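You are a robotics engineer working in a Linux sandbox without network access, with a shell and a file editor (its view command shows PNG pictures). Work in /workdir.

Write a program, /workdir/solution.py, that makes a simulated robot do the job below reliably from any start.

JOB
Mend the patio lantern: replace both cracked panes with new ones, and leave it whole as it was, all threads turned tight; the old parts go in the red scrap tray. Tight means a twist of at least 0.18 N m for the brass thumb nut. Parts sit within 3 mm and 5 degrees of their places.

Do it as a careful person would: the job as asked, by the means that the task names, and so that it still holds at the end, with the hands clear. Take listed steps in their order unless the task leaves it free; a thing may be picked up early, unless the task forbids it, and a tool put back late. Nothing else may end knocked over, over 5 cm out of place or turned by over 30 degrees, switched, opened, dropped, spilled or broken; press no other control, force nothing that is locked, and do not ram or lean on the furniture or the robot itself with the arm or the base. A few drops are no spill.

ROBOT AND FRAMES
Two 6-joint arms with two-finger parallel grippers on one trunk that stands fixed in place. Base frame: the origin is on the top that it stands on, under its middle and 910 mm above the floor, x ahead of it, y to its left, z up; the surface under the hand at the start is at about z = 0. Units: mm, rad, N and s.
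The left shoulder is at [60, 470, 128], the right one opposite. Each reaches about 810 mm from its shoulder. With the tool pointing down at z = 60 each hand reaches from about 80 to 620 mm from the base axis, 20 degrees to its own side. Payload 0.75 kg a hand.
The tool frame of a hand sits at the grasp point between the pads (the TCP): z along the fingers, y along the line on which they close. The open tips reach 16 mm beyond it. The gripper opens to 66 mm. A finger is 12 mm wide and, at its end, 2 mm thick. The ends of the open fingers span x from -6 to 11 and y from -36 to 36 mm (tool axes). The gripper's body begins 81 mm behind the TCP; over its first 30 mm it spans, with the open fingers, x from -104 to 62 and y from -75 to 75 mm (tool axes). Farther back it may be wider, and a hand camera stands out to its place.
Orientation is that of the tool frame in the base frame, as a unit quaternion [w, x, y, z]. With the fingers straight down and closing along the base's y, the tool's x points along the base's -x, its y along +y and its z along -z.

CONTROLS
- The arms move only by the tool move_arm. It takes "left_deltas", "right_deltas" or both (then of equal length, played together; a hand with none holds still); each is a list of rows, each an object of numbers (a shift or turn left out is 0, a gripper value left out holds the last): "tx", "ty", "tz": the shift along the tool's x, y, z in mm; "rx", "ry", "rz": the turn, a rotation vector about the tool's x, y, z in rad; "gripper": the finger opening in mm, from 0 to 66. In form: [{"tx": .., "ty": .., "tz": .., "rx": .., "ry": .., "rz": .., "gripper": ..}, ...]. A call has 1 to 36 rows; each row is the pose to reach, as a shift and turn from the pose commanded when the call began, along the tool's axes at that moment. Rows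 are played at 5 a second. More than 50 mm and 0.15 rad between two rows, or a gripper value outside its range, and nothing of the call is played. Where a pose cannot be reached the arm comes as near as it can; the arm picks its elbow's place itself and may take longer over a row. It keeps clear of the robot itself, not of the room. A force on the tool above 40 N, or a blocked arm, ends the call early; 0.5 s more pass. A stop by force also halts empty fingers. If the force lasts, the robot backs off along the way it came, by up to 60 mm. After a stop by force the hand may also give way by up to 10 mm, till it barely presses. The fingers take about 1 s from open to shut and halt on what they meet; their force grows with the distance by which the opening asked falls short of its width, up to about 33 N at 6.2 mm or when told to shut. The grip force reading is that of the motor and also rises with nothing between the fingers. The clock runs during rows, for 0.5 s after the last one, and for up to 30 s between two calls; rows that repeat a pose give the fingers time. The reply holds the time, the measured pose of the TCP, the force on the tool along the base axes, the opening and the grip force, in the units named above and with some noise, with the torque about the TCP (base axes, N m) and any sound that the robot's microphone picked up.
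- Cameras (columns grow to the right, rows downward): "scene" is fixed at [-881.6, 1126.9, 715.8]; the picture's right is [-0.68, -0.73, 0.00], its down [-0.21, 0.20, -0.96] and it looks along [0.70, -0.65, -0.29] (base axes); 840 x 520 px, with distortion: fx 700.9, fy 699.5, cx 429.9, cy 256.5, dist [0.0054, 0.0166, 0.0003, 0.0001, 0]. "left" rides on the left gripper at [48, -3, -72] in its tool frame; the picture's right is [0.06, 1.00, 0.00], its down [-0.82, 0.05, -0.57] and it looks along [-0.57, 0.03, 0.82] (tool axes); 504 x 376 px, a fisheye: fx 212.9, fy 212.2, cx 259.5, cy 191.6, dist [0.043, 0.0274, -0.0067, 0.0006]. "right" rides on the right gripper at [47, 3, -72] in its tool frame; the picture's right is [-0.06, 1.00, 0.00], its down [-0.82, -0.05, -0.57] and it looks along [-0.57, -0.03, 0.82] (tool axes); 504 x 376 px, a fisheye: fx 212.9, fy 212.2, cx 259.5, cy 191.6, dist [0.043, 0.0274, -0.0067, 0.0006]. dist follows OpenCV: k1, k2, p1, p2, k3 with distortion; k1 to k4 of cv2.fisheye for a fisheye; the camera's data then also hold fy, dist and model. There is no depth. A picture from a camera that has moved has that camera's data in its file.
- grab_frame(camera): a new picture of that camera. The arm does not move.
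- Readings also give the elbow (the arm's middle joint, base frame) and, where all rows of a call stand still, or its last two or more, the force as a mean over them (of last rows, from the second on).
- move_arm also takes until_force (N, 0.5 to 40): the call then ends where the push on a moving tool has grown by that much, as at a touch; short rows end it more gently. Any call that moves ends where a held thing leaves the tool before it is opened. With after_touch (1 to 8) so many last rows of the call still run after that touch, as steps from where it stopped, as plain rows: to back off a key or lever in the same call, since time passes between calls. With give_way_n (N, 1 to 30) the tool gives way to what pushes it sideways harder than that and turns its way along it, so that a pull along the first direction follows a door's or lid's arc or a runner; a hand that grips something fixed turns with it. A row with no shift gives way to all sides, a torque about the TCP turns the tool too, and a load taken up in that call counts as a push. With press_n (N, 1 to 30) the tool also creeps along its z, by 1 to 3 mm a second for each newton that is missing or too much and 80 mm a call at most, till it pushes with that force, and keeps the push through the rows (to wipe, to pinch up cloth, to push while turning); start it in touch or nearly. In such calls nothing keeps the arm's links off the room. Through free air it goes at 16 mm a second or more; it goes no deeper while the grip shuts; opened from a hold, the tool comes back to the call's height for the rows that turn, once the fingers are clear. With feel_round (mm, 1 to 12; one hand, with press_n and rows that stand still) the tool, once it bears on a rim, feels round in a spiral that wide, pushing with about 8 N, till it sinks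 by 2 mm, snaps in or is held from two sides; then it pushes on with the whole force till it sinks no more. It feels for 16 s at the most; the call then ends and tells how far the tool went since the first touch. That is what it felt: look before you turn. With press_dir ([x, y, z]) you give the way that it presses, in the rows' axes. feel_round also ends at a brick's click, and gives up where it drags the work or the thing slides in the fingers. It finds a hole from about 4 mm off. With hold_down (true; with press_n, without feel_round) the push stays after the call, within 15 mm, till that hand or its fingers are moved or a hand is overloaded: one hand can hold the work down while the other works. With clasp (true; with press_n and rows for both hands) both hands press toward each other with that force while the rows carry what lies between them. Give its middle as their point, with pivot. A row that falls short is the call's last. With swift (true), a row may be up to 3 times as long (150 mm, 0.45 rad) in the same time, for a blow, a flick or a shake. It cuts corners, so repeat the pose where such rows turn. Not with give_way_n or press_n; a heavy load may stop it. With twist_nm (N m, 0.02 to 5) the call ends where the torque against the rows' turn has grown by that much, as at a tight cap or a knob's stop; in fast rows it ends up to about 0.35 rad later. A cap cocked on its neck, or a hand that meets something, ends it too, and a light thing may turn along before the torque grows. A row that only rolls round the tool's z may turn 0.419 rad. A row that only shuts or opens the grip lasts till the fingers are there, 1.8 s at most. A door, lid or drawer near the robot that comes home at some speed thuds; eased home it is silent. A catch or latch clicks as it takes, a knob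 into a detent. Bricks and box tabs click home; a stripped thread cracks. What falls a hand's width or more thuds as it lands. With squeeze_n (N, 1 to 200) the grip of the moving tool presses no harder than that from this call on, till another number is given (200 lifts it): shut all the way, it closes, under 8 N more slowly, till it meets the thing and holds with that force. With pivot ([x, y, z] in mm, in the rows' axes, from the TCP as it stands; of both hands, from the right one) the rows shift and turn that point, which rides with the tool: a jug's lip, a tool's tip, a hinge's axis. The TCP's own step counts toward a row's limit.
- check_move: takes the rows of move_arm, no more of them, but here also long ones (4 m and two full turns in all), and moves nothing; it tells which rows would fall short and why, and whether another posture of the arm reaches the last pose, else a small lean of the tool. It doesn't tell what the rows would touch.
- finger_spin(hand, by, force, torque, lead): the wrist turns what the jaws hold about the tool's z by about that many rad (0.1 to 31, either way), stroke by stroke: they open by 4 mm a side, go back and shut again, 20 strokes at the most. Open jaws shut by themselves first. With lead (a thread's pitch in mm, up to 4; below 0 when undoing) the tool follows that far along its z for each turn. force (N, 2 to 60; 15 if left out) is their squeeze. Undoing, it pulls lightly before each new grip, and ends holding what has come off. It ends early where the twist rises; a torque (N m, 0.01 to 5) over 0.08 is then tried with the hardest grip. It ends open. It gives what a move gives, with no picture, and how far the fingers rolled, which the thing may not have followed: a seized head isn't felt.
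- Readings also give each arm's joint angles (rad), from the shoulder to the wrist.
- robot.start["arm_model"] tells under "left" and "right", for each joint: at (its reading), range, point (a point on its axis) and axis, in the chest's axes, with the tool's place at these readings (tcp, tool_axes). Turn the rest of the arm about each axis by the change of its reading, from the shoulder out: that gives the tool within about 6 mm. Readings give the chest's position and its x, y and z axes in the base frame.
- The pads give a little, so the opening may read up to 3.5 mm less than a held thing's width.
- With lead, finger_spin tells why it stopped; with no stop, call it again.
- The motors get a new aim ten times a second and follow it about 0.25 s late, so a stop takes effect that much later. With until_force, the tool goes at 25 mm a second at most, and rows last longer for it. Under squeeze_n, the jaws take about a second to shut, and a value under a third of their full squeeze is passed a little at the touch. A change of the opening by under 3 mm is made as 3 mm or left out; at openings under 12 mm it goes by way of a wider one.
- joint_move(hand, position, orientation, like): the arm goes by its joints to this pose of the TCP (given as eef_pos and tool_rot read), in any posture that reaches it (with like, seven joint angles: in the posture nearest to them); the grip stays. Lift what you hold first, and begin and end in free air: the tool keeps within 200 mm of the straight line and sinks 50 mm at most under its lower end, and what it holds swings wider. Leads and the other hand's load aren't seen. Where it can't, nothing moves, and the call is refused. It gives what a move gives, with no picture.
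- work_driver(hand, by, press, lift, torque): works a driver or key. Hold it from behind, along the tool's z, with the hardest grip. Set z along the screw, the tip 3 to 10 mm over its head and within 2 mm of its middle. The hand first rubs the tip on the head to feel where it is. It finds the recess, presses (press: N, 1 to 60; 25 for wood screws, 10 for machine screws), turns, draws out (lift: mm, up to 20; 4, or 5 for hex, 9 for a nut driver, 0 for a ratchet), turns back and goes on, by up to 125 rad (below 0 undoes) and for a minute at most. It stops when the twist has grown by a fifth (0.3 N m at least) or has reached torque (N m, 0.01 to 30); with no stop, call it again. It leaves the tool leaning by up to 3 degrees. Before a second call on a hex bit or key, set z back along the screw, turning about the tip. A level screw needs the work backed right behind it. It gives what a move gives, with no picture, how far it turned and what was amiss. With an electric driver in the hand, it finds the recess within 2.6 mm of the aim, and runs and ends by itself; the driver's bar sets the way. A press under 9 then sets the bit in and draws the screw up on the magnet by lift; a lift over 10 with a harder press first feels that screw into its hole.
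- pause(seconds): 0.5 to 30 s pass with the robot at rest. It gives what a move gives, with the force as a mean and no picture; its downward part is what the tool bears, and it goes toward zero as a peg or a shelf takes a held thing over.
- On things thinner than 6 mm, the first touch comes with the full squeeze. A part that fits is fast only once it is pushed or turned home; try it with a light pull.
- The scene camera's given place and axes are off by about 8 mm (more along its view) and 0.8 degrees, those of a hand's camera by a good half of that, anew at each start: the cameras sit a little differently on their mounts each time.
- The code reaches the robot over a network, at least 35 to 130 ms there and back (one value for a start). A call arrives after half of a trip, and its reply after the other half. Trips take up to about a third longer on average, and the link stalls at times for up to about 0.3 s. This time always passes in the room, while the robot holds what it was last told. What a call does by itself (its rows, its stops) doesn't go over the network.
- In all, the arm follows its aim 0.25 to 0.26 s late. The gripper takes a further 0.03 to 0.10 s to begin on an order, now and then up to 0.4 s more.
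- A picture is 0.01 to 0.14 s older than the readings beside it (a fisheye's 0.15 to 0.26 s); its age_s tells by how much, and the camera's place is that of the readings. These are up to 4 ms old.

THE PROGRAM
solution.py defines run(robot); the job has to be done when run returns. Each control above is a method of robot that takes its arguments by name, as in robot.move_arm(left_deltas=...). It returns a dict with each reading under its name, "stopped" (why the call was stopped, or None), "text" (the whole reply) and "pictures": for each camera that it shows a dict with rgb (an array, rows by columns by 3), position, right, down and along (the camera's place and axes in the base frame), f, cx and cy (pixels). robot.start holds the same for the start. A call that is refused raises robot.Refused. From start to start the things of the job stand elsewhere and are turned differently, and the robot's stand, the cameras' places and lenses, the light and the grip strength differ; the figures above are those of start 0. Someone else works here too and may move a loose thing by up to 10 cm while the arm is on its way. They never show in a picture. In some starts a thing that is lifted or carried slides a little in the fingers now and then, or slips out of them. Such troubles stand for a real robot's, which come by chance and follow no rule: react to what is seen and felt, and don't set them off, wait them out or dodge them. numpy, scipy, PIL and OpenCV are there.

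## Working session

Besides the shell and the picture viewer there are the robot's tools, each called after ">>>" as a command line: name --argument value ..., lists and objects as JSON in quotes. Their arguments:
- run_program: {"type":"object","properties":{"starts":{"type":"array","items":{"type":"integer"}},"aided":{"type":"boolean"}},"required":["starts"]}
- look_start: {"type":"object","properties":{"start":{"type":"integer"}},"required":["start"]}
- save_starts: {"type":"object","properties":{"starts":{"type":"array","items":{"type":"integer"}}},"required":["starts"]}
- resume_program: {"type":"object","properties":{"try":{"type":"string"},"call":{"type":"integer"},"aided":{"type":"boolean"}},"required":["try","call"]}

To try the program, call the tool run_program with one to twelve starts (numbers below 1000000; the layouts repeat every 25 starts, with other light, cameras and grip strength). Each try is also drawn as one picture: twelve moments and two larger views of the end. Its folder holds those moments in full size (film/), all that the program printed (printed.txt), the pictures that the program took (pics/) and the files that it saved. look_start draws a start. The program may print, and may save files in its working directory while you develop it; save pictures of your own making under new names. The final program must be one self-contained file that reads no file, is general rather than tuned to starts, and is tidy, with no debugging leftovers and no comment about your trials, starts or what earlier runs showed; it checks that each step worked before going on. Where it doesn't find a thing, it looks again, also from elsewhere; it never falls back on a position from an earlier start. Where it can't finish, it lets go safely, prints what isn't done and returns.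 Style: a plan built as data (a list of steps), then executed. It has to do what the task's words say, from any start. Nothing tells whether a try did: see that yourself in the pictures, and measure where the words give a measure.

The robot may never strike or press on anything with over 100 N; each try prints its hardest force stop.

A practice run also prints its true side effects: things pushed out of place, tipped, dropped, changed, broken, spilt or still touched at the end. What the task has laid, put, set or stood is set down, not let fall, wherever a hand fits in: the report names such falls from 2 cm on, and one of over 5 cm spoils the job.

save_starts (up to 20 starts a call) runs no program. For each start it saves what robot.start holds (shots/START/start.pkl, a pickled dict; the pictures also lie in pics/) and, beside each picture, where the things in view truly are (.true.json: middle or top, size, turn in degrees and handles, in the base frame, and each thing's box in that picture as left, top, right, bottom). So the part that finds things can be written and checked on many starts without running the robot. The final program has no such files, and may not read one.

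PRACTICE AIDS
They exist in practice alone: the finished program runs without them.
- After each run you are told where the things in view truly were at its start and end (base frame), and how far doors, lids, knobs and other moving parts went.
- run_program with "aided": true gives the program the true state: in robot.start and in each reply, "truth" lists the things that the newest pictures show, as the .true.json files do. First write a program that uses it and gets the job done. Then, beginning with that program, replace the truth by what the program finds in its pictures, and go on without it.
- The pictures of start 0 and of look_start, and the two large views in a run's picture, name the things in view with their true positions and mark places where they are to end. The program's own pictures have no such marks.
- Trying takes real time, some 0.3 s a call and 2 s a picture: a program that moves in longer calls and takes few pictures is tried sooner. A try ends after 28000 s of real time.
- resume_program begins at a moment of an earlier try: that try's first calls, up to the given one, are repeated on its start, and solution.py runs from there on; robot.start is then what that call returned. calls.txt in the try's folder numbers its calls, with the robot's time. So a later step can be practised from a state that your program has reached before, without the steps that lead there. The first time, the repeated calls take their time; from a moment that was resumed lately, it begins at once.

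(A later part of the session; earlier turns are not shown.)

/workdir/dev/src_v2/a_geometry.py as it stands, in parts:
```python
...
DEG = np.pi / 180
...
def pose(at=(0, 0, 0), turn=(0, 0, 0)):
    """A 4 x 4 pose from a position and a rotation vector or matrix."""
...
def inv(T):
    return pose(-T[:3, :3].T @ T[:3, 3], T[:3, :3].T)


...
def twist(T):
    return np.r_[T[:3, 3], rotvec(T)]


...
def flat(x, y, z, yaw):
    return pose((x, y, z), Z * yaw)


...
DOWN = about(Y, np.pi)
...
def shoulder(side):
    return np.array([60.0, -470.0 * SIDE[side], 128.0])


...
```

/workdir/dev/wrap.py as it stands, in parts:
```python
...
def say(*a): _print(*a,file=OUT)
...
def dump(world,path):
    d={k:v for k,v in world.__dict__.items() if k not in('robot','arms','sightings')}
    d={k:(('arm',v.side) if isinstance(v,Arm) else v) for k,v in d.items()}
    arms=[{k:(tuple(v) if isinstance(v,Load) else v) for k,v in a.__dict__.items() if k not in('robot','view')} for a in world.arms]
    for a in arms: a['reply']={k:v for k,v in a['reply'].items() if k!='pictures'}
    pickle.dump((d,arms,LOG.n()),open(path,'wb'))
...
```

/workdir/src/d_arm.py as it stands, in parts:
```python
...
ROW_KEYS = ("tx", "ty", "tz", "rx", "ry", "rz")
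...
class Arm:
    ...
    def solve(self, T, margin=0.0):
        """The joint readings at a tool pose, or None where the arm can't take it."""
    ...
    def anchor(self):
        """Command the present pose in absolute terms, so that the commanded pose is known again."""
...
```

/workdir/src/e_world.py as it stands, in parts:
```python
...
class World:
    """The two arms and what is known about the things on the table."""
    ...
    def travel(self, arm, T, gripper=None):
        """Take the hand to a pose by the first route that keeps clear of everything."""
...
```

```bash
cd /workdir && cat src/j_panes.py src/k_plan.py src/l_run.py dev/wrap.py dev/full.py dev/res.py dev/mk.sh dev/ed.py
```

```text
# --------------------------------------------------------------------- panes

BOTH_WAYS = (np.eye(4), about(Z, np.pi))
NEAR_CORNER, TILT = X * PANE_HALF, 3 * DEG
MEETING = np.array([330.0, 0.0, 420.0])


def corner_first(seat, height, along, tilt=TILT):
    """A pane over its seat, tilted so that its near corner is the lowest, at this height in the lantern."""
    return seat @ shift(along, 0, height - PANE_FLOOR) @ about(Y, tilt) @ pose(-NEAR_CORNER)


def window_seat(world, arm, L, window):
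    """The place of a pane in a window, facing the way that suits the arm."""
    seats = [L @ WINDOWS[window] @ way for way in BOTH_WAYS]
    options = [[P @ PANE_GRASP for P in (seat, corner_first(seat, 152, 45.3), seat @ shift(z=124))] for seat in seats]
    index = world.handiest(arm, options, 24, world.obstacles(("lantern",)))
    if index is None:
        raise Trouble("a window of the lantern is out of reach")
    return seats[index]


def block_grasp(world, arm, block, slot, skip=()):
    """The tool pose to take a new pane with, leaning in the pane's plane as little as the reach allows."""
    grasps = [block @ SLOTS[slot] @ way @ PANE_GRASP @ about(Y, lean * DEG)
              for way, lean in product(BOTH_WAYS, range(-45, 46, 5))]
    obstacles = world.obstacles(("block", *skip)) + [(block, (60, 55, 0, 34)), (block @ SLOTS[1 - slot], (47, 5, 0, 113))]
    index = world.handiest(arm, [[T, shift(z=36) @ T] for T in grasps], 24, obstacles,
                           [20 * lean_of(T) for T in grasps])
    return None if index is None else grasps[index]


def note_pane_fall(world, T):
    """A pane has slipped from the fingers at T: if that was in a slot or in a window, it stands there now."""
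    def within(place, height):
        x, y, z = carry(inv(place), T[:3, 3])
        return max(abs(x), abs(y)) < 5 and z < height

    is_old = len(world.stocked) == len(SLOTS)
    world.stocked |= {k for k, slot in enumerate(SLOTS) if within(world.poses["block"] @ slot, 60)}
    for k in [k for k in world.empty if within(world.poses["lantern"] @ WINDOWS[k], PANE_HEIGHT + 12 * is_old)]:
        world.empty.remove(k)
        if is_old:
            world.cracked.add(k)


def pull_pane(world, window):
    """Draw a cracked pane up out of its grooves."""
    arm = world.worker
    T = approach(world, arm, "lantern", lambda L: window_seat(world, arm, L, window) @ PANE_GRASP, 50, 24,
                 carry(WINDOWS[window], Z * PANE_HEIGHT))
    seize(arm, "pane", T @ inv(PANE_GRASP))
    world.cracked.remove(window)
    world.empty.add(window)
    T = arm.tool
    arm.follow(arm.straight(T, shift(z=12) @ T, 3) + arm.straight(shift(z=12) @ T, shift(z=123) @ T, 7))


def hand_over(world, giver):
    """Pass the pane to the other hand, which takes it by the opposite edge."""
    taker = world.other(giver)
    toward = -SIDE[giver.side] * Y
    panes = [pose(MEETING - toward * PANE_HEIGHT / 2, np.c_[up, np.cross(toward, up), toward]) for up in (Z, -Z)]
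    world.rest(taker)
    first = world.handiest(giver, [[P @ inv(giver.load.pose)] for P in panes], 3, [TABLE])
    if first is None:
        raise Trouble("the hands can't meet")
    world.travel(giver, panes[first] @ inv(giver.load.pose))
    flipped = [giver.tool @ giver.load.pose @ shift(z=PANE_HEIGHT) @ about(X, np.pi) @ way for way in BOTH_WAYS]
    second = world.handiest(taker, [[P @ PANE_GRASP @ shift(z=-70)] for P in flipped], 44, [TABLE])
    if second is None:
        raise Trouble("the hands can't meet")
    T = flipped[second] @ PANE_GRASP
    world.travel(taker, T @ shift(z=-70), 44)
    taker.line(T, 8)
    taker.settle(T, 1.5)
    seize(taker, "pane", flipped[second])
    giver.load = None
    giver.grip(44)
    giver.line(giver.tool @ shift(z=-60), 10)
    world.rest(giver)


def laying(foot, way, slope):
    """Tool poses to lay a pane down from its lower edge at foot: gripped, and then resting on the lower finger."""
    gripped = foot @ about(X, slope - np.pi / 2) @ way @ PANE_GRASP
    lower_pad = -33 * np.sign(gripped[2, 1]) * Y
    poses = [gripped]
    for angle, depth in zip(np.linspace(slope - 16 * DEG, 7.5 * DEG, 5)[1:], np.linspace(-9, 3, 5)[1:]):
        edge = carry(foot, PANE_HEIGHT * np.array([0, np.cos(angle), np.sin(angle)]))
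        poses.append(pose(edge - carry(gripped, lower_pad + Z * depth)) @ gripped)
    return poses + [pose(22 * foot[:3, 1]) @ poses[-1]]


def tray_laying(world, arm, count):
    """The handiest way for an arm to lay the first or second pane in the tray, or None."""
    tray = world.poses["tray"]
    rims = [(tray @ shift(118.5 * way, 0, 0), (1.5, 85, 0, 30)) for way in (1, -1)]
    rims += [(tray @ shift(0, 83.5 * way, 0), (120, 1.5, 0, 30)) for way in (1, -1)]
    floor = TRAY_FLOOR + 3 * (count - 1)
    options = []
    for yaw, slope, way in product(np.arange(0, 360, 15) * DEG, (45 * DEG, 55 * DEG, 65 * DEG), BOTH_WAYS):
        turn = about(Z, yaw)
        extent = np.abs(turn[:2, :2]) @ (PANE_HALF, PANE_HEIGHT / 2)
        middle = -(np.array([117, 82]) - 12 - extent) * np.clip(2 * turn[:2, 1], -1, 1)
        foot = tray @ shift(*middle, floor) @ turn @ shift(y=-PANE_HEIGHT / 2)
        if extent[1] < 70:
            poses = laying(foot, way, slope)
            options.append([poses[0], shift(z=45) @ poses[0], shift(z=50) @ poses[-1], *poses[1:]])
    load, arm.load = arm.load, None
    index = world.handiest(arm, options, 66, world.obstacles(("tray",))[1:] + rims,
                           [-3 * lean_of(poses[0]) for poses in options])
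    arm.load = load
    return None if index is None else options[index]


def lay_in_tray(world, arm, count):
    """Stand the pane's far edge on the tray's floor and let it down on the lower finger."""
    poses = tray_laying(world, arm, count)
    if poses is None:
        raise Trouble("the tray is out of reach")
    gripped, over, away, *lowering = poses
    world.travel(arm, over)
    touch_down(arm, gripped, 18)
    arm.load = None
    arm.follow([arm.joints], lead=0, relax=False)
    arm.grip(66)
    stops = [arm.tool, *lowering, away]
    arm.follow([q for first, last in zip(stops, stops[1:]) for q in arm.straight(first, last, 5)])


def panes_in_tray(world, arm):
    """Look into the tray and count the panes by how much they pale its red floor."""
    locate(world, arm, "tray", here=False)
    floor = list(product(range(-110, 111, 4), range(-75, 76, 4), [TRAY_FLOOR]))
    pixels = arm.view.project(carry(inv(arm.view.pose) @ world.poses["tray"], floor))
    rgb = arm.view.colours(pixels)
    paleness = rgb[:, 1:].mean(axis=1) / (rgb[:, 0] + 0.05)
    paleness[(likeness("black", rgb) > 0.5) | ~arm.view.inside(pixels)] = 1
    return np.digitize(paleness.mean(), (0.26, 0.42))


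def scrap_pane(world, count):
    """Take a cracked pane out of the lantern and lay it in the tray, which then holds so many."""
    worker, helper = world.worker, world.other(world.worker)
    layer = next((arm for arm in (worker, helper) if tray_laying(world, arm, count)), None)
    if layer is None:
        raise Trouble("the tray is out of reach")
    if len(world.cracked) > 2 - count:
        locate(world, layer, "tray", here=False)
        world.rest(helper)
        pull_pane(world, min(world.cracked))
    if worker.load and tray_laying(world, worker, count) is None:
        hand_over(world, worker)
    layer = next((arm for arm in (helper, worker) if arm.load), layer)
    if layer.load:
        lay_in_tray(world, layer, count)
    if panes_in_tray(world, layer) < count:
        raise Trouble("the pane is not to be seen in the tray")
    world.rest(helper)


def fetch_pane(world):
    """Take a new pane out of the block, with the working hand if that reaches it."""
    def target(block):
        T = block_grasp(world, arm, block, slot)
        if T is None:
            raise Trouble("the new panes are out of reach")
        return T

    slots = sorted(world.stocked, key=lambda k: apart(world.poses["block"] @ SLOTS[k], pose(shoulder(world.worker.side))))
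    arm, slot = next(((arm, slot) for arm, slot in product((world.worker, world.other(world.worker)), slots)
                      if block_grasp(world, arm, world.poses["block"], slot) is not None), (None, None))
    if arm is None:
        raise Trouble("there is no new pane within reach")
    world.rest(world.other(arm))
    T = approach(world, arm, "block", target, 50, 24, carry(SLOTS[slot], Z * 26))
    pane = world.poses["block"] @ SLOTS[slot]
    seize(arm, "pane", pane @ BOTH_WAYS[int(pane[:3, 0] @ T[:3, 0] < 0)])
    world.stocked.remove(slot)
    lift(arm, 60, 34)


def regrip(world, arm):
    """Stand the pane on the table between the loosened fingers and take it anew, square and at the right height."""
    T = free_place(world, arm)
    world.travel(arm, arm.above(T, 40))
    touch_down(arm, T)
    pane, arm.load = levelled(arm.tool @ arm.load.pose, Z * 0), None
    pane[2, 3] = 0
    arm.follow([arm.joints], lead=0, relax=False)
    arm.grip(12)
    arm.line(pane @ PANE_GRASP, 5)
    arm.settle(pane @ PANE_GRASP)
    seize(arm, "pane", pane)
    lift(arm, 50)


def pane_tint(view, T, height, along):
    """How much bluer than the table beside it a view is along a level line of the pane at T."""
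    points = np.array([[(x, y, height) for x in along] for y in (-0.7, 0, 0.7, -16, 16)])
    r, g, b = np.moveaxis(view.colours(view.project(carry(T, points))), -1, 0)
    tint = ((g + b) / 2 - r) / (r + g + b + 0.08)
    return tint[:3].mean(axis=0) - np.median(tint[3:, len(along) // 2:])


def pane_ends(view, T):
    """By how much the lower and the upper edge of the pane show longer in a view than they would at T."""
    along = np.arange(28, 66, 0.25)
    tint = pane_tint(view, T, 0, along)
    lower = along[np.argmax(np.r_[tint[:-1], 0] < max(0.3 * np.median(tint[:12]), 0.013))]
    along = np.arange(34, 54, 0.25)
    upper = along[np.argmin(ndimage.gaussian_filter1d(pane_tint(view, T, PANE_HEIGHT, along), 3, order=1))]
    return lower - PANE_HALF, upper - PANE_HALF


def measure_pane(world, arm):
    """Look at the pane in the hand against the bare table; True if it sits square and about where it should."""
    world.travel(arm, arm.above(free_place(world, arm), 120))
    lower, upper = pane_ends(arm.look(), inv(PANE_GRASP @ arm.mount))
    square = abs(upper - lower) < 2.0
    arm.load = as_load("pane", inv(PANE_GRASP) @ shift(lower) @ about(Y, 0 if square else (upper - lower) / PANE_HEIGHT))
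    return square and abs(lower) < 3.5


def square_up(world, arm, anew):
    """Make sure of how the pane sits in the hand."""
    for _ in range(4):
        if anew or np.linalg.norm(rotvec(arm.load.pose @ PANE_GRASP)) > 2 * DEG:
            regrip(world, arm)
        if measure_pane(world, arm):
            return
        anew = True
    raise Trouble("the pane doesn't sit square in the hand")


def slide_in(world, arm, seat):
    """Lower the pane into its grooves, one corner after the other; False if it doesn't go in."""
    near = carry(arm.load.pose, NEAR_CORNER)
    across = [sweep(np.r_[seat[:2, 1], 0], width) for width in (2, 3.5, 5)]
    swings = [sweep((0, 0, 0.5 / PANE_HALF), width) for width in (2, 3.5, 5)]

    def holding(height, along, tilt):
        return corner_first(seat, height, along, tilt) @ inv(arm.load.pose)

    arm.line(holding(149, 45.3, TILT), 4)
    arm.settle(holding(149, 45.3, TILT), 0.6, near)
    for stage, searches in (((139, 45.3, TILT), across), ((138.5, 47.2, TILT), []), ((131.5, 47, TILT), swings)):
        slip = sink(arm, holding(*stage), near, searches)
        if slip is None:
            return False
        seat = slip @ seat
    if not descend(arm, holding(120, PANE_HALF, 0), near, 6) or not descend(arm, holding(36, PANE_HALF, 0), near, 14):
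        return False
    return not descend(arm, holding(22, PANE_HALF, 0), near) and carry(arm.tool, near)[2] < seat[2, 3] + 6


def fit_pane(world, count):
    """Put a new pane into an empty window, so that so many are fitted."""
    if len(world.empty) <= 2 - count:
        return
    arm, helper, window = world.worker, world.other(world.worker), min(world.empty)
    if not arm.load and not helper.load:
        fetch_pane(world)
    if not arm.load:
        hand_over(world, helper)
    for attempt in range(4):
        square_up(world, arm, attempt > 1)
        T = hover(world, arm, "lantern", lambda L: corner_first(window_seat(world, arm, L, window), 151, 45.3)
                  @ inv(arm.load.pose), 6, None, carry(WINDOWS[window], Z * 115))
        seat = min((world.poses["lantern"] @ WINDOWS[window] @ way for way in BOTH_WAYS),
                   key=lambda seat: -seat[:3, 0] @ T[:3, 0])
        if slide_in(world, arm, seat):
            world.empty.remove(window)
            let_go(arm, 55)
            return
        arm.line(corner_first(seat, 153, 45.3, 0) @ inv(arm.load.pose), 6)
    raise Trouble("a new pane doesn't go into its grooves")

# ---------------------------------------------------------------------- plan

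def clear_hands(world):
    for arm in world.arms:
        world.rest(arm)


Step = namedtuple("Step", "words action arguments")
PLAN = [Step("survey the table", survey, ()),
        Step("find the cracked panes", find_cracks, ()),
        Step("walk the lantern within reach", walk_within_reach, ()),
        Step("take off the first nut", unscrew, ("first nut",)),
        Step("take off the second nut", unscrew, ("second nut",)),
        Step("take off the roof", lift_off, ("roof",)),
        Step("take off the frame", lift_off, ("frame",)),
        Step("scrap the first cracked pane", scrap_pane, (1,)),
        Step("scrap the second cracked pane", scrap_pane, (2,)),
        Step("fit the first new pane", fit_pane, (1,)),
        Step("fit the second new pane", fit_pane, (2,)),
        Step("put back the frame", put_back, ("frame",)),
        Step("put back the roof", put_back, ("roof",)),
        Step("put back the first nut", put_back, ("first nut",)),
        Step("tighten the first nut", tighten, ("first nut",)),
        Step("put back the second nut", put_back, ("second nut",)),
        Step("tighten the second nut", tighten, ("second nut",)),
        Step("walk the lantern home", walk_home, ()),
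        Step("clear the hands", clear_hands, ())]


def back_off(world):
    """After a trouble, get both hands into free air."""
    for arm in world.arms:
        if not arm.anchored:
            arm.anchor()
        if world.gaps(arm, [arm.joints])[0] < 15 and not arm.load:
            arm.grip(min(arm.opening + 14, 66))
        for _ in range(3):
            if world.gaps(arm, [arm.joints])[0] < 15:
                lift(arm, 45, 30)


def perform(world, step):
    """Try a step until it has worked; False if it won't."""
    for attempt in range(5):
        try:
            if attempt:
                back_off(world)
                gather_fallen(world)
            step.action(world, *step.arguments)
            return True
        except (Trouble, world.robot.Refused) as trouble:
            print(f"{step.words}: {trouble}")
            if isinstance(trouble, Slip) and trouble.name == "pane":
                note_pane_fall(world, trouble.pose)
            elif isinstance(trouble, Slip):
                note_fall(world, trouble.name, trouble.pose)
    return False


def put_away(world):
    """Set down whatever the hands still hold: a pane in the tray, a part on the table."""
    for arm in world.arms:
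        if arm.load and arm.load.name == "pane":
            if tray_laying(world, arm, 2) is None:
                hand_over(world, arm)
                arm = world.other(arm)
            lay_in_tray(world, arm, 2)
        elif arm.load:
            park(world, arm)


def run(robot):
    world = World(robot)
    for number, step in enumerate(PLAN):
        if not perform(world, step):
            for action in (back_off, put_away, clear_hands):
                perform(world, Step("let go safely", action, ()))
            print("Not done: " + "; ".join(later.words for later in PLAN[number:]) + ".")
            return
    print("The lantern is mended.")

# ======================================================================= development wrapper
import pickle, time, traceback
np.set_printoptions(precision=2,suppress=True,linewidth=200)
OUT=open('out.txt','w',buffering=1)
_print=print
def say(*a): _print(*a,file=OUT)
def print(*a): _print(f'[{LOG.n()}]',*a); say('!!!',f'[{LOG.n()}]',*a)
class Log:
    def __init__(s,robot): s.r=robot; s.calls=[]; s.start=robot.start; s.Refused=robot.Refused; s.calls.append(('start',{},robot.start)); s.t=robot.start.get('t',0); s.base=0
    def __getattr__(s,n):
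        def f(**k):
            r=getattr(s.r,n)(**k); s.calls.append((n,k,r)); s.t=r.get('t',s.t)
            extra=[l for l in r['text'].split('\n') if not l.startswith(('t:','left_','right_','chest','left joints','right joints','taken','stops so far'))]
            if extra: say('   #',s.n(),n,extra)
            return r
        return f
    def n(s): return len(s.calls)-1+s.base
    def save(s): pickle.dump(s.calls,open('log.pkl','wb'))
LOG=None
def trace(name,show,owner=None):
    g=globals(); f=getattr(owner,name) if owner else g[name]
    def w(*a,**k):
        t=time.process_time(); r=f(*a,**k)
        m=show(r,*a,**k)
        if m is not None: say(f'[{LOG.n()} t{LOG.t:.0f}] {name}',m,f'({time.process_time()-t:.1f}s)' if time.process_time()-t>1 else '')
        return r
    if owner: setattr(owner,name,w)
    else: g[name]=w
def P(T): return f'({T[0,3]:.1f},{T[1,3]:.1f},{T[2,3]:.1f} yaw {yaw_of(T)/DEG:.1f} tilt {tilt_of(T)/DEG:.1f})'
def TW(T): return twist(T)*[1,1,1,57.3,57.3,57.3]
def FT(a): return f"F {a.reading('contact_force')} o {a.opening}"
def TRUTH(names):
    r=LOG.calls[-1][2]
    return ' '.join(f"<{t['name']} {t['centre']} {t['yaw']} {t['tilt']}>" for t in r.get('truth',[]) if 'centre' in t and any(t['name'].endswith(n) for n in names))
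TN={'lantern':['patio lantern'],'block':['block'],'tray':['tray'],'roof':['roof'],'frame':['frame'],'first nut':['nut'],'second nut':['nut']}
trace('recognise',lambda r,w,v,n,*a,**k:f'{v.arm.side} {n} '+('NONE' if r is None else f'{P(v.pose@r.pose)} q {r.quality:.2f} n {r.count} ')+TRUTH(TN[n]))
trace('fit_mount',lambda r,s,v:f'{s} {TW(inv(MOUNT[s])@r)}')
trace('crack_marks',lambda r,*a:' '.join(f'{k}:{n}/{s:.2f}' for k,(n,s) in enumerate(r) if n>100) or None)
trace('plan_walk',lambda r,*a:str(None if r is None else [(int(np.sign(i[0])),int(np.sign(i[1])),round(i[2]/DEG)) for i in r]))
trace('pivot',lambda r,w,c,an:f'{c} {an/DEG:.0f} -> {P(w.poses["lantern"])}')
trace('approach',lambda r,w,a,n,*x,**k:f'{a.side} {n} at {P(r@DOWN)} err {TW(inv(r)@a.tool)} q {a.joints}')
trace('seize',lambda r,a,n,T:f'{a.side} {n} {FT(a)}')
trace('measure_load',lambda r,w,a,*x:f'{r} {a.load.name} in hand {TW(a.load.pose@DOWN)}')
trace('descend',lambda r,a,l,p=(0,0,0),*x,**k:f'{r} z {carry(l,p)[2]:.1f} miss {carry(a.tool,p)-carry(l,p)} bear {a.bearing:.1f} {FT(a)}')
trace('touch_down',lambda r,a,T,*x:f'{(a.tool-T)[2,3]:.1f} at {P(a.tool@a.load.pose)}')
trace('jiggle',lambda r,a,p,m:f'{len(m)} -> {carry(a.tool,p)} bear {a.bearing:.1f}',Arm)
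trace('comes_free',lambda r,a:f'{r} {a.bearing:.1f}')
trace('pane_ends',lambda r,*a:f'{r[0]:.1f} {r[1]:.1f}')
trace('resisting_twist',lambda r,a:f'{r:.2f} q5 {a.joints[5]:.2f}')
trace('panes_in_tray',lambda r,*a:f'{r}')
trace('measure_pane',lambda r,w,a:f'{r}')
def dump(world,path):
    d={k:v for k,v in world.__dict__.items() if k not in('robot','arms','sightings')}
    d={k:(('arm',v.side) if isinstance(v,Arm) else v) for k,v in d.items()}
    arms=[{k:(tuple(v) if isinstance(v,Load) else v) for k,v in a.__dict__.items() if k not in('robot','view')} for a in world.arms]
    for a in arms: a['reply']={k:v for k,v in a['reply'].items() if k!='pictures'}
    pickle.dump((d,arms,LOG.n()),open(path,'wb'))
def undump(world,path):
    d,arms,n=pickle.load(open(path,'rb'))
    for a,s in zip(world.arms,arms):
        a.__dict__.update(s); a.load=Load(*a.load) if a.load else None
    for k,v in d.items(): setattr(world,k,[a for a in world.arms if a.side==v[1]][0] if isinstance(v,tuple) and v[:1]==('arm',) else v)
    LOG.base=n
def steps(robot,first=0,last=99,source=None):
    w=World(robot)
    if source: undump(w,f'/workdir/runs/{source}/step{first}.pkl')
    for i,step in list(enumerate(PLAN))[first:last+1]:
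        dump(w,f'step{i}.pkl'); say(f'=== STEP {i} call {LOG.n()} t {LOG.t:.0f}: {step.words}')
        if not perform(w,step): print('GAVE UP at',i); return w
        if i==0: say('misfit',calibrate(w),[a.offsets/DEG for a in w.arms],{n:P(T) for n,T in w.poses.items()})
        if i==1: say('cracked',w.cracked)
    dump(w,f'step{i+1}.pkl'); say(f'=== END call {LOG.n()} t {LOG.t:.0f}')
    return w
def run(robot):
    global LOG
    LOG=Log(robot)
    try: main(LOG)
    except Exception: say(traceback.format_exc()); print('FAILED',traceback.format_exc()[-120:])
    finally: LOG.save()
def main(robot): steps(robot)
import sys,re,glob,os
run,first=sys.argv[1],int(sys.argv[2]); last=int(sys.argv[3]) if len(sys.argv)>3 else 99
d=glob.glob(f'/workdir/runs/{run}*')[0]
open('/workdir/dev/cur.py','w').write(f'def main(robot): steps(robot,{first},{last},"{os.path.basename(d)}")\n')
os.system('sh /workdir/dev/mk.sh dev/cur.py')
print(os.path.basename(d),[l for l in open(d+'/out.txt') if l.startswith(f'=== STEP {first} ')])
cd /workdir; cat src/[a-z]_*.py dev/wrap.py "$@" > solution.py
def sub(path,old,new,count=1):
    path='/workdir/'+path
    s=open(path).read(); assert old in s,(path,old); open(path,'w').write(s.replace(old,new,count))
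def swap(path,name,new):
    "replace a top-level def (or method) by name"
    import re
    path='/workdir/'+path; s=open(path).read()
    m=re.search(r'^( *)def '+name+r'\(.*?(?=^\1\S|^\S|\Z)',s,re.S|re.M); assert m,name
    # extend: regex stops at the first line of the same or lower indent after the def line
    start=m.start(); ind=m.group(1); lines=s[start:].split('\n'); n=1
    while n<len(lines) and (not lines[n].strip() or lines[n].startswith(ind+' ')): n+=1
    while not lines[n-1].strip(): n-=1
    open(path,'w').write(s[:start]+new.strip('\n')+'\n'+'\n'.join(lines[n:]))
```

```bash
cd /workdir && cat runs/027_start1/out.txt | cut -c1-330 | tail -70
```

```text
[36 t68] recognise right lantern (154.0,-2.2,0.2 yaw 84.5 tilt 0.1) q 0.96 n 218 <patio lantern [159.0, -4.0, 85.0] 84.0 0> 
[39 t73] recognise right lantern (154.5,-2.4,0.7 yaw 84.5 tilt 0.1) q 0.92 n 213 <patio lantern [159.0, -4.0, 85.0] 84.0 0> 
[43 t81] recognise right lantern (154.5,-2.0,-0.2 yaw 84.4 tilt 0.1) q 0.92 n 202 <patio lantern [159.0, -4.0, 85.0] 84.0 0> 
[46 t88] recognise right block (196.7,-206.8,1.6 yaw 88.4 tilt 1.4) q 1.00 n 78 <pane block [201.0, -208.0, 17.0] 88.0 0> 
[46 t88] fit_mount right [ 5.36  3.25  2.95 -0.03 -0.06 -0.03] 
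[50 t103] recognise left lantern (149.1,3.9,5.0 yaw 82.8 tilt 1.1) q 0.87 n 207 <patio lantern [159.0, -4.0, 85.0] 84.0 0> 
[54 t114] recognise left lantern (157.4,-6.1,2.7 yaw 84.0 tilt 0.6) q 0.91 n 184 <patio lantern [159.0, -4.0, 85.0] 84.0 0> 
[58 t125] recognise left lantern (157.3,-2.8,0.1 yaw 84.3 tilt 0.1) q 0.88 n 210 <patio lantern [159.0, -4.0, 85.0] 84.0 0> 
[63 t136] recognise left lantern (157.2,-3.0,0.9 yaw 84.3 tilt 0.1) q 0.95 n 224 <patio lantern [159.0, -4.0, 85.0] 84.0 0> 
[67 t146] recognise left lantern (156.3,-2.4,0.2 yaw 84.3 tilt 0.2) q 0.90 n 198 <patio lantern [159.0, -4.0, 85.0] 84.0 0> 
[70 t155] recognise left lantern (156.9,-3.9,-0.1 yaw 84.3 tilt 0.3) q 0.92 n 190 <patio lantern [159.0, -4.0, 85.0] 84.0 0> 
[73 t162] recognise left tray (232.2,238.9,-2.3 yaw 99.8 tilt 0.2) q 0.93 n 165 <red scrap tray [235.0, 238.0, 15.0] 100.0 0> 
[73 t162] fit_mount left [ 0.11  5.02 -6.47  0.1   0.26  0.  ] 
misfit [1.16 1.19 1.04 4.7  2.54 1.07 0.76 1.14 0.52 0.69 0.51 1.21 0.8  1.34 0.63 0.91 0.92 1.24 2.36] [array([ 0.32, -0.04,  0.07, -0.49,  1.06,  1.99]), array([-0.93, -0.31,  0.25,  2.11,  0.91,  3.35])] {'lantern': '(156.8,-3.3,0.0 yaw 84.3 tilt 0.0)', 'block': '(197.5,-208.5,0.0 yaw 88.3 tilt 0.0)', 'tray': '(232.4,238.9,0.
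=== STEP 1 call 73 t 162: find the cracked panes
[73 t162] crack_marks 1:1367/0.26 (1.3s)
[73 t162] crack_marks 3:1429/0.08 (1.1s)
[73 t162] crack_marks 0:2622/0.45 
[73 t162] crack_marks 3:315/0.31 
[73 t162] crack_marks 0:2865/0.44 
[73 t162] crack_marks 3:382/0.26 (1.1s)
[73 t162] crack_marks 0:3370/0.59 
[73 t162] crack_marks 0:3733/0.45 (1.1s)
[73 t162] crack_marks 1:3222/0.35 (1.1s)
[73 t162] crack_marks 0:2957/0.39 (1.0s)
[73 t162] crack_marks 0:3398/0.33 (1.1s)
[73 t162] crack_marks 1:3094/0.37 (1.3s)
cracked {0, 1}
=== STEP 2 call 73 t 162: walk the lantern within reach
[74 t186] plan_walk [(-1, -1, -12), (-1, 1, -24), (-1, -1, -36), (-1, 1, -12)] 
[74 t186] plan_walk [(-1, -1, -12), (-1, 1, -24), (-1, -1, -36), (-1, 1, -12)] 
[74 t186] plan_walk [(-1, -1, -12), (-1, 1, -24), (-1, -1, -36), (-1, 1, -12)] 
[77 t197] recognise left lantern (157.5,-4.5,1.3 yaw 84.4 tilt 0.2) q 0.92 n 212 <patio lantern [159.0, -4.0, 85.0] 84.0 0> 
[79 t203] approach left lantern at (157.1,-4.1,193.3 yaw -155.6 tilt 10.0) err [-0.06 -0.47  0.08  0.14 -0.1   0.05] q [-1.3   0.42  1.1  -0.17  1.57  1.38] 
[89 t221] recognise left lantern (176.5,2.3,1.1 yaw 72.7 tilt 0.3) q 0.94 n 210 <patio lantern [177.0, 3.0, 85.0] 73.0 0> 
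[89 t221] pivot [-68. -68.  -0.] -12 -> (175.6,2.7,1.1 yaw 72.7 tilt 0.0) 
[89 t221] plan_walk [(-1, 1, -18), (-1, -1, -41), (-1, 1, -18)] 
[92 t225] recognise left lantern (175.7,1.9,1.1 yaw 72.7 tilt 0.3) q 0.93 n 213 <patio lantern [177.0, 3.0, 85.0] 73.0 0> 
[94 t230] approach left lantern at (175.2,2.6,193.1 yaw -152.3 tilt 10.0) err [ 0.15  0.38 -0.98 -0.3  -0.03  0.08] q [-1.26  0.41  1.12 -0.16  1.55  1.36] 
   # 96 move_arm ["left hand out of reach, approached as far as the arm can: row 8 (row 8: the arm would meet the robot's body; short by 4.0 mm and 0.0 rad)"]
!!! [96] walk the lantern within reach: the left arm was stopped on its way
[101 t251] plan_walk [(-1, 1, -12), (-1, -1, -36), (-1, -1, -36), (1, -1, -36), (-1, -1, -24)] (1.2s)
[101 t251] plan_walk [(-1, 1, -12), (-1, -1, -36), (-1, -1, -36), (1, -1, -36), (-1, -1, -24)] (1.0s)
[101 t251] plan_walk [(-1, 1, -12), (-1, -1, -36), (-1, -1, -36), (1, -1, -36), (-1, -1, -24)] 
[104 t262] recognise left lantern (175.8,1.8,1.3 yaw 72.8 tilt 0.3) q 0.94 n 214 <patio lantern [177.0, 3.0, 85.0] 73.0 0> 
[105 t266] approach left lantern at (175.1,2.5,193.3 yaw -152.2 tilt 10.0) err [-0.33 -0.   -0.23 -0.06  0.02  0.05] q [-1.26  0.41  1.12 -0.16  1.56  1.36] 
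   # 107 move_arm ["left hand out of reach, approached as far as the arm can: row 8 (row 8: the arm would meet the robot's body; short by 4.0 mm and 0.0 rad)"]
!!! [107] walk the lantern within reach: the left arm was stopped on its way
[112 t287] plan_walk [(-1, 1, -12), (-1, -1, -36), (-1, -1, -36), (1, -1, -36), (-1, -1, -24)] (1.4s)
[112 t287] plan_walk [(-1, 1, -12), (-1, -1, -36), (-1, -1, -36), (1, -1, -36), (-1, -1, -24)] 
[112 t287] plan_walk [(-1, 1, -12), (-1, -1, -36), (-1, -1, -36), (1, -1, -36), (-1, -1, -24)] (1.1s)
[115 t299] recognise left lantern (175.7,2.4,1.2 yaw 73.2 tilt 0.3) q 0.93 n 216 <patio lantern [177.0, 3.0, 85.0] 73.0 0> 
[117 t304] approach left lantern at (175.0,3.0,193.2 yaw -151.8 tilt 10.0) err [-0.19  0.23  0.12 -0.11 -0.11  0.13] q [-1.26  0.41  1.13 -0.16  1.55  1.36] 
   # 119 move_arm ["left hand out of reach, approached as far as the arm can: row 8 (row 8: the arm would meet the robot's body; short by 3.0 mm and 0.0 rad)"]
!!! [119] walk the lantern within reach: the left arm was stopped on its way
[124 t325] plan_walk [(-1, 1, -24), (-1, -1, -24), (1, -1, -36), (-1, -1, -36)] 
[124 t325] plan_walk [(-1, 1, -24), (-1, -1, -24), (1, -1, -36), (-1, -1, -36)] 
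[124 t325] plan_walk [(-1, 1, -24), (-1, -1, -24), (1, -1, -36), (-1, -1, -36)] 
[127 t335] recognise left lantern (175.4,3.2,1.3 yaw 73.4 tilt 0.3) q 0.94 n 211 <patio lantern [177.0, 3.0, 85.0] 73.0 0> 
[128 t339] approach left lantern at (174.6,3.6,193.3 yaw -151.6 tilt 10.0) err [ 0.02  0.1  -0.67 -0.14  0.   -0.1 ] q [-1.26  0.4   1.13 -0.16  1.55  1.35] 
   # 130 move_arm ["left hand out of reach, approached as far as the arm can: row 8 (row 8: the arm would meet the robot's body; short by 4.0 mm and 0.0 rad)"]
!!! [130] walk the lantern within reach: the left arm was stopped on its way
[135 t360] plan_walk [(-1, 1, -24), (-1, -1, -24), (1, -1, -36), (-1, -1, -36)] 
[135 t360] plan_walk [(-1, 1, -24), (-1, -1, -24), (1, -1, -36), (-1, -1, -36)] 
[135 t360] plan_walk [(-1, 1, -24), (-1, -1, -24), (1, -1, -36), (-1, -1, -36)] 
[138 t370] recognise left lantern (175.0,3.1,1.2 yaw 73.7 tilt 0.3) q 0.94 n 213 <patio lantern [176.0, 4.0, 85.0] 74.0 0> 
[144 t382] approach left lantern at (174.3,3.6,193.2 yaw -151.3 tilt 10.0) err [ 0.49  0.22 -0.09 -0.1   0.01  0.07] q [-1.26  0.4   1.14 -0.16  1.55  1.35] 
   # 146 move_arm ["left hand out of reach, approached as far as the arm can: row 8 (row 8: the arm would meet the robot's body; short by 4.0 mm and 0.0 rad)"]
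!!! [146] walk the lantern within reach: the left arm was stopped on its way
!!! [146] GAVE UP at 2
```

View /workdir/runs/027_start1/film.png

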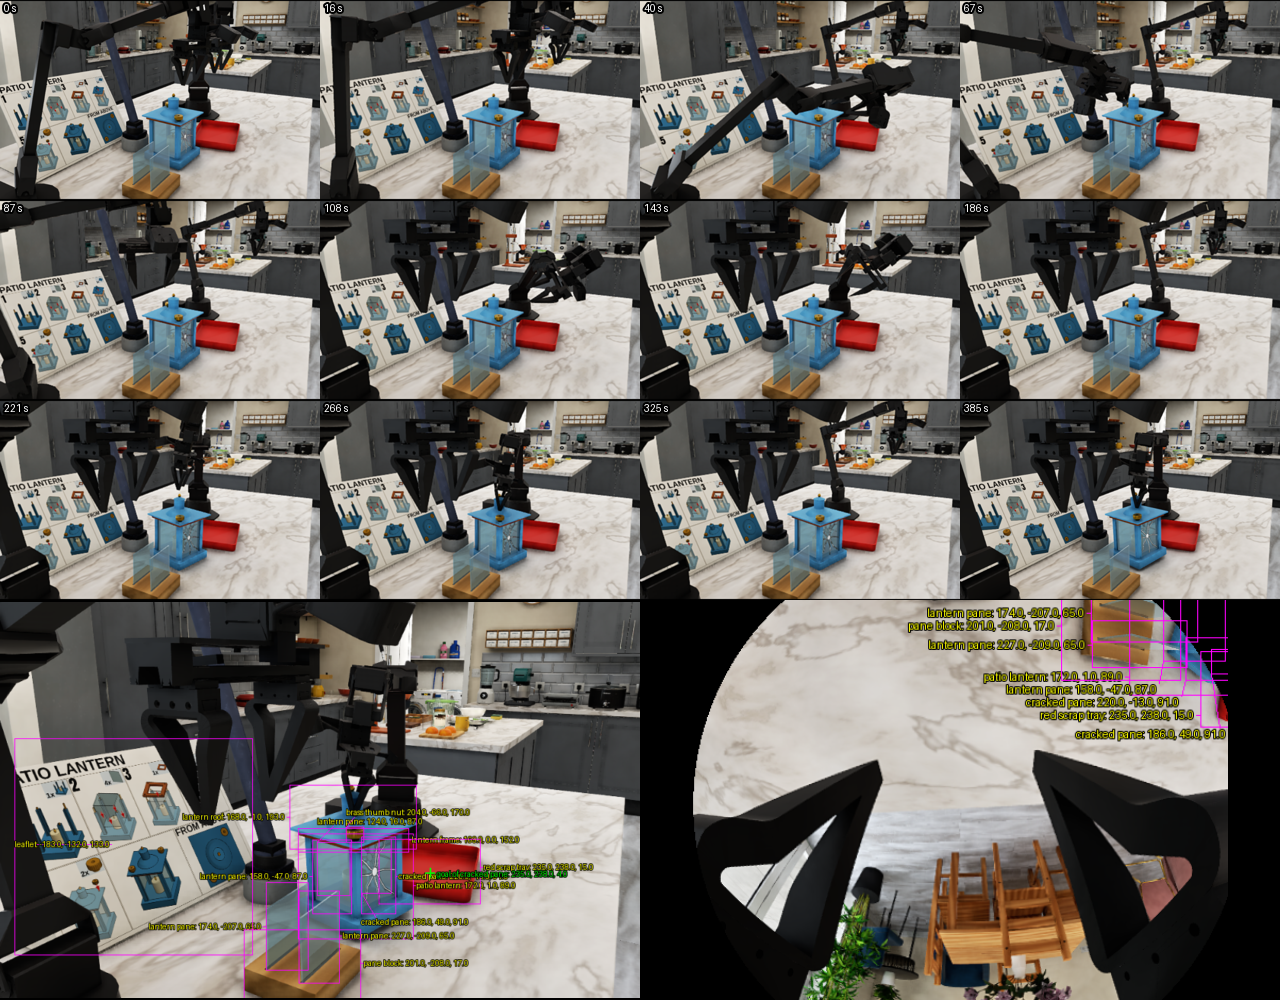

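```bash
cd /workdir && cat > dev/p_body.py <<'EOF'
import re
def main(robot):
    w=World(robot)
    for arm in w.arms:
        arm.anchor()
    arm=w.arms[0]
    w.travel(w.arms[1], pose(shoulder('right') + (250, 0, 210)) @ DOWN)
    res=[]
    for z,(tx,ty),yaw in product((60,190,280),((0,0),(0,80)),range(0,360,45)):
        far=flat(260,ty+60,z,yaw*DEG)@DOWN
        if arm.solve(far) is None: continue
        Ts=[flat(x,ty+60*(x/260),z,yaw*DEG)@DOWN for x in range(260,40,-10)]
        rows=[dict(zip(ROW_KEYS,map(float,twist(inv(arm.command)@T)))) for T in Ts]
        try:
            r=robot.r.check_move(left_deltas=rows)
        except Exception as e:
            say('ERR',z,ty,yaw,str(e)[:200]); continue
        res.append((z,ty,yaw,Ts,r['text']))
        say(z,ty,yaw,r['text'][:420].replace('\n',' | '))
    pickle.dump(res,open('body.pkl','wb'))
EOF
sh dev/mk.sh dev/p_body.py
```

```text
(no output)
```

>>> run_program --starts '[1]' --aided true

```text
start 1: the program ran to its end; ended at 14 s after 48 calls; force stops 0; side effects: none; picture: runs/028_start1/film.png
truly, at the start (base frame, mm): patio lantern middle [159.0, -4.0, 85.0], turned 84.0 degrees; lantern pane middle [227.0, -209.0, 65.0], turned 88.0 degrees; lantern pane middle [174.0, -207.0, 65.0], turned 88.0 degrees; lantern pane middle [110.0, 1.0, 85.0], turned 84.0 degrees; lantern pane middle [154.0, -53.0, 85.0], turned 174.0 degrees; lantern frame middle [159.0, -4.0, 148.0], turned 84.0 degrees; lantern roof middle [159.0, -4.0, 189.0], turned 84.0 degrees; brass thumb nut middle [206.0, -61.0, 165.0], turned 84.0 degrees; brass thumb nut middle [112.0, 54.0, 165.0], turned 84.0 degrees; cracked pane middle [209.0, -9.0, 85.0], turned 84.0 degrees; cracked pane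 middle [164.0, 46.0, 85.0], turned 174.0 degrees; scrap tray top [235.0, 238.0, 4.0], turned 100.0 degrees; pane block middle [201.0, -208.0, 17.0], turned 88.0 degrees; red scrap tray middle [235.0, 238.0, 15.0], turned 100.0 degrees
truly, at the end (base frame, mm): patio lantern middle [159.0, -4.0, 85.0], turned 84.0 degrees; lantern pane middle [227.0, -209.0, 65.0], turned 88.0 degrees; lantern pane middle [174.0, -207.0, 65.0], turned 88.0 degrees; lantern pane middle [110.0, 1.0, 85.0], turned 84.0 degrees; lantern pane middle [154.0, -53.0, 85.0], turned 174.0 degrees; lantern frame middle [159.0, -4.0, 148.0], turned 84.0 degrees; lantern roof middle [159.0, -4.0, 189.0], turned 84.0 degrees; brass thumb nut middle [206.0, -61.0, 165.0], turned 84.0 degrees; brass thumb nut middle [112.0, 54.0, 165.0], turned 84.0 degrees; cracked pane middle [209.0, -9.0, 85.0], turned 84.0 degrees; cracked pane middle [164.0, 46.0, 85.0], turned 174.0 degrees; scrap tray top [235.0, 238.0, 4.0], turned 100.0 degrees; red scrap tray middle [235.0, 238.0, 15.0], turned 100.0 degrees; pane block middle [201.0, -208.0, 17.0], turned 88.0 degrees
```

```bash
cd /workdir && cut -c1-400 runs/028_start1/out.txt | head -60
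```

```text
60 0 0 left hand would fall short: row 12, 13, 14, 15, 16, 17, 18, 19, 20, 21, 22 (row 12: the arm would meet the robot's body; short by 13.0 mm and 0.0 rad; no clear posture reaches the last pose from here)
60 0 45 left hand would fall short: row 12, 13, 14, 15, 16, 17, 18, 19, 20, 21, 22 (row 12: the arm would meet the robot's body; short by 13.0 mm and 0.0 rad; no clear posture reaches the last pose from here)
60 0 90 left hand would fall short: row 12, 13, 14, 15, 16, 17, 18, 19, 20, 21, 22 (row 12: the arm would meet the robot's body; short by 11.0 mm and 0.0 rad; no clear posture reaches the last pose from here)
60 0 135 left hand would fall short: row 1, 2, 3, 4, 5, 6, 7, 8, 9, 10, 11, 12, 13, 14, 15, 16, 17, 18, 19, 20, 21, 22 (row 1: joint 6 at its end (1 is at the shoulder); short by 43.0 mm and 0.401 rad; no clear posture reaches the last pose from here)
60 0 180 left hand would fall short: row 12, 13, 14, 15, 16, 17, 18, 19, 20, 21, 22 (row 12: the arm would meet the robot's body; short by 12.0 mm and 0.0 rad; no clear posture reaches the last pose from here)
60 0 225 left hand would fall short: row 12, 13, 14, 15, 16, 17, 18, 19, 20, 21, 22 (row 12: the arm would meet the robot's body; short by 12.0 mm and 0.0 rad; no clear posture reaches the last pose from here)
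60 0 270 left hand would fall short: row 12, 13, 14, 15, 16, 17, 18, 19, 20, 21, 22 (row 12: the arm would meet the robot's body; short by 11.0 mm and 0.0 rad; no clear posture reaches the last pose from here)
60 0 315 left hand would fall short: row 12, 13, 14, 15, 16, 17, 18, 19, 20, 21, 22 (row 12: the arm would meet the robot's body; short by 13.0 mm and 0.0 rad; no clear posture reaches the last pose from here)
60 80 0 left hand would fall short: row 13, 14, 15, 16, 17, 18, 19, 20, 21, 22 (row 13: the arm would meet the robot's body; short by 5.0 mm and 0.0 rad; no clear posture reaches the last pose from here; it does with the tool turned by [0.0, 0.524, 0.0] rad about the base axes)
60 80 45 left hand would fall short: row 13, 14, 15, 16, 17, 18, 19, 20, 21, 22 (row 13: the arm would meet the robot's body; short by 5.0 mm and 0.0 rad; no clear posture reaches the last pose from here; it does with the tool turned by [0.0, 0.524, 0.0] rad about the base axes)
60 80 90 left hand would fall short: row 13, 14, 15, 16, 17, 18, 19, 20, 21, 22 (row 13: the arm would meet the robot's body; short by 4.0 mm and 0.0 rad; no clear posture reaches the last pose from here; it does with the tool turned by [0.0, 0.524, 0.0] rad about the base axes)
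60 80 180 left hand would fall short: row 13, 14, 15, 16, 17, 18, 19, 20, 21, 22 (row 13: the arm would meet the robot's body; short by 4.0 mm and 0.0 rad; no clear posture reaches the last pose from here; it does with the tool turned by [0.0, 0.524, 0.0] rad about the base axes)
60 80 225 left hand would fall short: row 13, 14, 15, 16, 17, 18, 19, 20, 21, 22 (row 13: the arm would meet the robot's body; short by 4.0 mm and 0.0 rad; no clear posture reaches the last pose from here; it does with the tool turned by [0.0, 0.524, 0.0] rad about the base axes)
60 80 270 left hand would fall short: row 13, 14, 15, 16, 17, 18, 19, 20, 21, 22 (row 13: the arm would meet the robot's body; short by 4.0 mm and 0.0 rad; no clear posture reaches the last pose from here; it does with the tool turned by [0.0, 0.524, 0.0] rad about the base axes)
60 80 315 left hand would fall short: row 13, 14, 15, 16, 17, 18, 19, 20, 21, 22 (row 13: the arm would meet the robot's body; short by 5.0 mm and 0.0 rad; no clear posture reaches the last pose from here; it does with the tool turned by [0.0, 0.524, 0.0] rad about the base axes)
190 0 0 left hand would fall short: row 12, 13, 14, 15, 16, 17, 18, 19, 20, 21, 22 (row 12: the arm would meet the robot's body; short by 12.0 mm and 0.0 rad; no clear posture reaches the last pose from here)
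190 0 45 left hand would fall short: row 12, 13, 14, 15, 16, 17, 18, 19, 20, 21, 22 (row 12: the arm would meet the robot's body; short by 13.0 mm and 0.0 rad; no clear posture reaches the last pose from here)
190 0 90 left hand would fall short: row 12, 13, 14, 15, 16, 17, 18, 19, 20, 21, 22 (row 12: the arm would meet the robot's body; short by 11.0 mm and 0.0 rad; no clear posture reaches the last pose from here)
190 0 135 left hand would fall short: row 1, 2, 3, 4, 5, 6, 7, 8, 9, 10, 11, 12, 13, 14, 15, 16, 17, 18, 19, 20, 21, 22 (row 1: joint 6 at its end (1 is at the shoulder); short by 23.0 mm and 0.401 rad; no clear posture reaches the last pose from here)
190 0 180 left hand would fall short: row 12, 13, 14, 15, 16, 17, 18, 19, 20, 21, 22 (row 12: the arm would meet the robot's body; short by 11.0 mm and 0.0 rad; no clear posture reaches the last pose from here)
190 0 225 left hand would fall short: row 12, 13, 14, 15, 16, 17, 18, 19, 20, 21, 22 (row 12: the arm would meet the robot's body; short by 12.0 mm and 0.0 rad; no clear posture reaches the last pose from here)
190 0 270 left hand would fall short: row 12, 13, 14, 15, 16, 17, 18, 19, 20, 21, 22 (row 12: the arm would meet the robot's body; short by 11.0 mm and 0.0 rad; no clear posture reaches the last pose from here)
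190 0 315 left hand would fall short: row 12, 13, 14, 15, 16, 17, 18, 19, 20, 21, 22 (row 12: the arm would meet the robot's body; short by 13.0 mm and 0.0 rad; no clear posture reaches the last pose from here)
190 80 0 left hand would fall short: row 13, 14, 15, 16, 17, 18, 19, 20, 21, 22 (row 13: the arm would meet the robot's body; short by 5.0 mm and 0.0 rad; no clear posture reaches the last pose from here; it does with the tool turned by [0.0, 0.524, 0.0] rad about the base axes)
190 80 45 left hand would fall short: row 13, 14, 15, 16, 17, 18, 19, 20, 21, 22 (row 13: the arm would meet the robot's body; short by 5.0 mm and 0.0 rad; no clear posture reaches the last pose from here; it does with the tool turned by [0.0, 0.524, 0.0] rad about the base axes)
190 80 90 left hand would fall short: row 13, 14, 15, 16, 17, 18, 19, 20, 21, 22 (row 13: the arm would meet the robot's body; short by 4.0 mm and 0.0 rad; no clear posture reaches the last pose from here; it does with the tool turned by [0.0, 0.524, 0.0] rad about the base axes)
190 80 180 left hand would fall short: row 13, 14, 15, 16, 17, 18, 19, 20, 21, 22 (row 13: the arm would meet the robot's body; short by 4.0 mm and 0.0 rad; no clear posture reaches the last pose from here; it does with the tool turned by [0.0, 0.524, 0.0] rad about the base axes)
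190 80 225 left hand would fall short: row 13, 14, 15, 16, 17, 18, 19, 20, 21, 22 (row 13: the arm would meet the robot's body; short by 4.0 mm and 0.0 rad; no clear posture reaches the last pose from here; it does with the tool turned by [0.0, 0.524, 0.0] rad about the base axes)
190 80 270 left hand would fall short: row 13, 14, 15, 16, 17, 18, 19, 20, 21, 22 (row 13: the arm would meet the robot's body; short by 4.0 mm and 0.0 rad; no clear posture reaches the last pose from here; it does with the tool turned by [0.0, 0.524, 0.0] rad about the base axes)
190 80 315 left hand would fall short: row 13, 14, 15, 16, 17, 18, 19, 20, 21, 22 (row 13: the arm would meet the robot's body; short by 5.0 mm and 0.0 rad; no clear posture reaches the last pose from here; it does with the tool turned by [0.0, 0.524, 0.0] rad about the base axes)
280 0 0 left hand would fall short: row 12, 13, 14, 15, 16, 17, 18, 19, 20, 21, 22 (row 12: the arm would meet the robot's body; short by 11.0 mm and 0.0 rad; no clear posture reaches the last pose from here)
280 0 45 left hand would fall short: row 12, 13, 14, 15, 16, 17, 18, 19, 20, 21, 22 (row 12: the arm would meet the robot's body; short by 13.0 mm and 0.0 rad; no clear posture reaches the last pose from here)
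280 0 90 left hand would fall short: row 12, 13, 14, 15, 16, 17, 18, 19, 20, 21, 22 (row 12: the arm would meet the robot's body; short by 11.0 mm and 0.0 rad; no clear posture reaches the last pose from here)
280 0 135 left hand would fall short: row 1, 2, 3, 4, 5, 6, 7, 8, 9, 10, 11, 12, 13, 14, 15, 16, 17, 18, 19, 20, 21, 22 (row 1: joint 6 at its end (1 is at the shoulder); short by 12.0 mm and 0.401 rad; no clear posture reaches the last pose from here)
280 0 180 left hand would fall short: row 12, 13, 14, 15, 16, 17, 18, 19, 20, 21, 22 (row 12: the arm would meet the robot's body; short by 11.0 mm and 0.0 rad; no clear posture reaches the last pose from here)
280 0 225 left hand would fall short: row 12, 13, 14, 15, 16, 17, 18, 19, 20, 21, 22 (row 12: the arm would meet the robot's body; short by 12.0 mm and 0.0 rad; no clear posture reaches the last pose from here)
280 0 270 left hand would fall short: row 12, 13, 14, 15, 16, 17, 18, 19, 20, 21, 22 (row 12: the arm would meet the robot's body; short by 11.0 mm and 0.0 rad; no clear posture reaches the last pose from here)
280 0 315 left hand would fall short: row 12, 13, 14, 15, 16, 17, 18, 19, 20, 21, 22 (row 12: the arm would meet the robot's body; short by 13.0 mm and 0.0 rad; no clear posture reaches the last pose from here)
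280 80 0 left hand would fall short: row 13, 14, 15, 16, 17, 18, 19, 20, 21, 22 (row 13: the arm would meet the robot's body; short by 4.0 mm and 0.0 rad; no clear posture reaches the last pose from here; it does with the tool turned by [0.0, 0.524, 0.0] rad about the base axes)
280 80 45 left hand would fall short: row 13, 14, 15, 16, 17, 18, 19, 20, 21, 22 (row 13: the arm would meet the robot's body; short by 5.0 mm and 0.0 rad; no clear posture reaches the last pose from here; it does with the tool turned by [0.0, 0.524, 0.0] rad about the base axes)
280 80 90 left hand would fall short: row 13, 14, 15, 16, 17, 18, 19, 20, 21, 22 (row 13: the arm would meet the robot's body; short by 4.0 mm and 0.0 rad; no clear posture reaches the last pose from here; it does with the tool turned by [0.0, 0.524, 0.0] rad about the base axes)
280 80 180 left hand would fall short: row 13, 14, 15, 16, 17, 18, 19, 20, 21, 22 (row 13: the arm would meet the robot's body; short by 4.0 mm and 0.0 rad; no clear posture reaches the last pose from here; it does with the tool turned by [0.0, 0.524, 0.0] rad about the base axes)
280 80 225 left hand would fall short: row 13, 14, 15, 16, 17, 18, 19, 20, 21, 22 (row 13: the arm would meet the robot's body; short by 4.0 mm and 0.0 rad; no clear posture reaches the last pose from here; it does with the tool turned by [0.0, 0.524, 0.0] rad about the base axes)
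280 80 270 left hand would fall short: row 13, 14, 15, 16, 17, 18, 19, 20, 21, 22 (row 13: the arm would meet the robot's body; short by 4.0 mm and 0.0 rad; no clear posture reaches the last pose from here; it does with the tool turned by [0.0, 0.524, 0.0] rad about the base axes)
280 80 315 left hand would fall short: row 13, 14, 15, 16, 17, 18, 19, 20, 21, 22 (row 13: the arm would meet the robot's body; short by 5.0 mm and 0.0 rad; no clear posture reaches the last pose from here; it does with the tool turned by [0.0, 0.524, 0.0] rad about the base axes)
```

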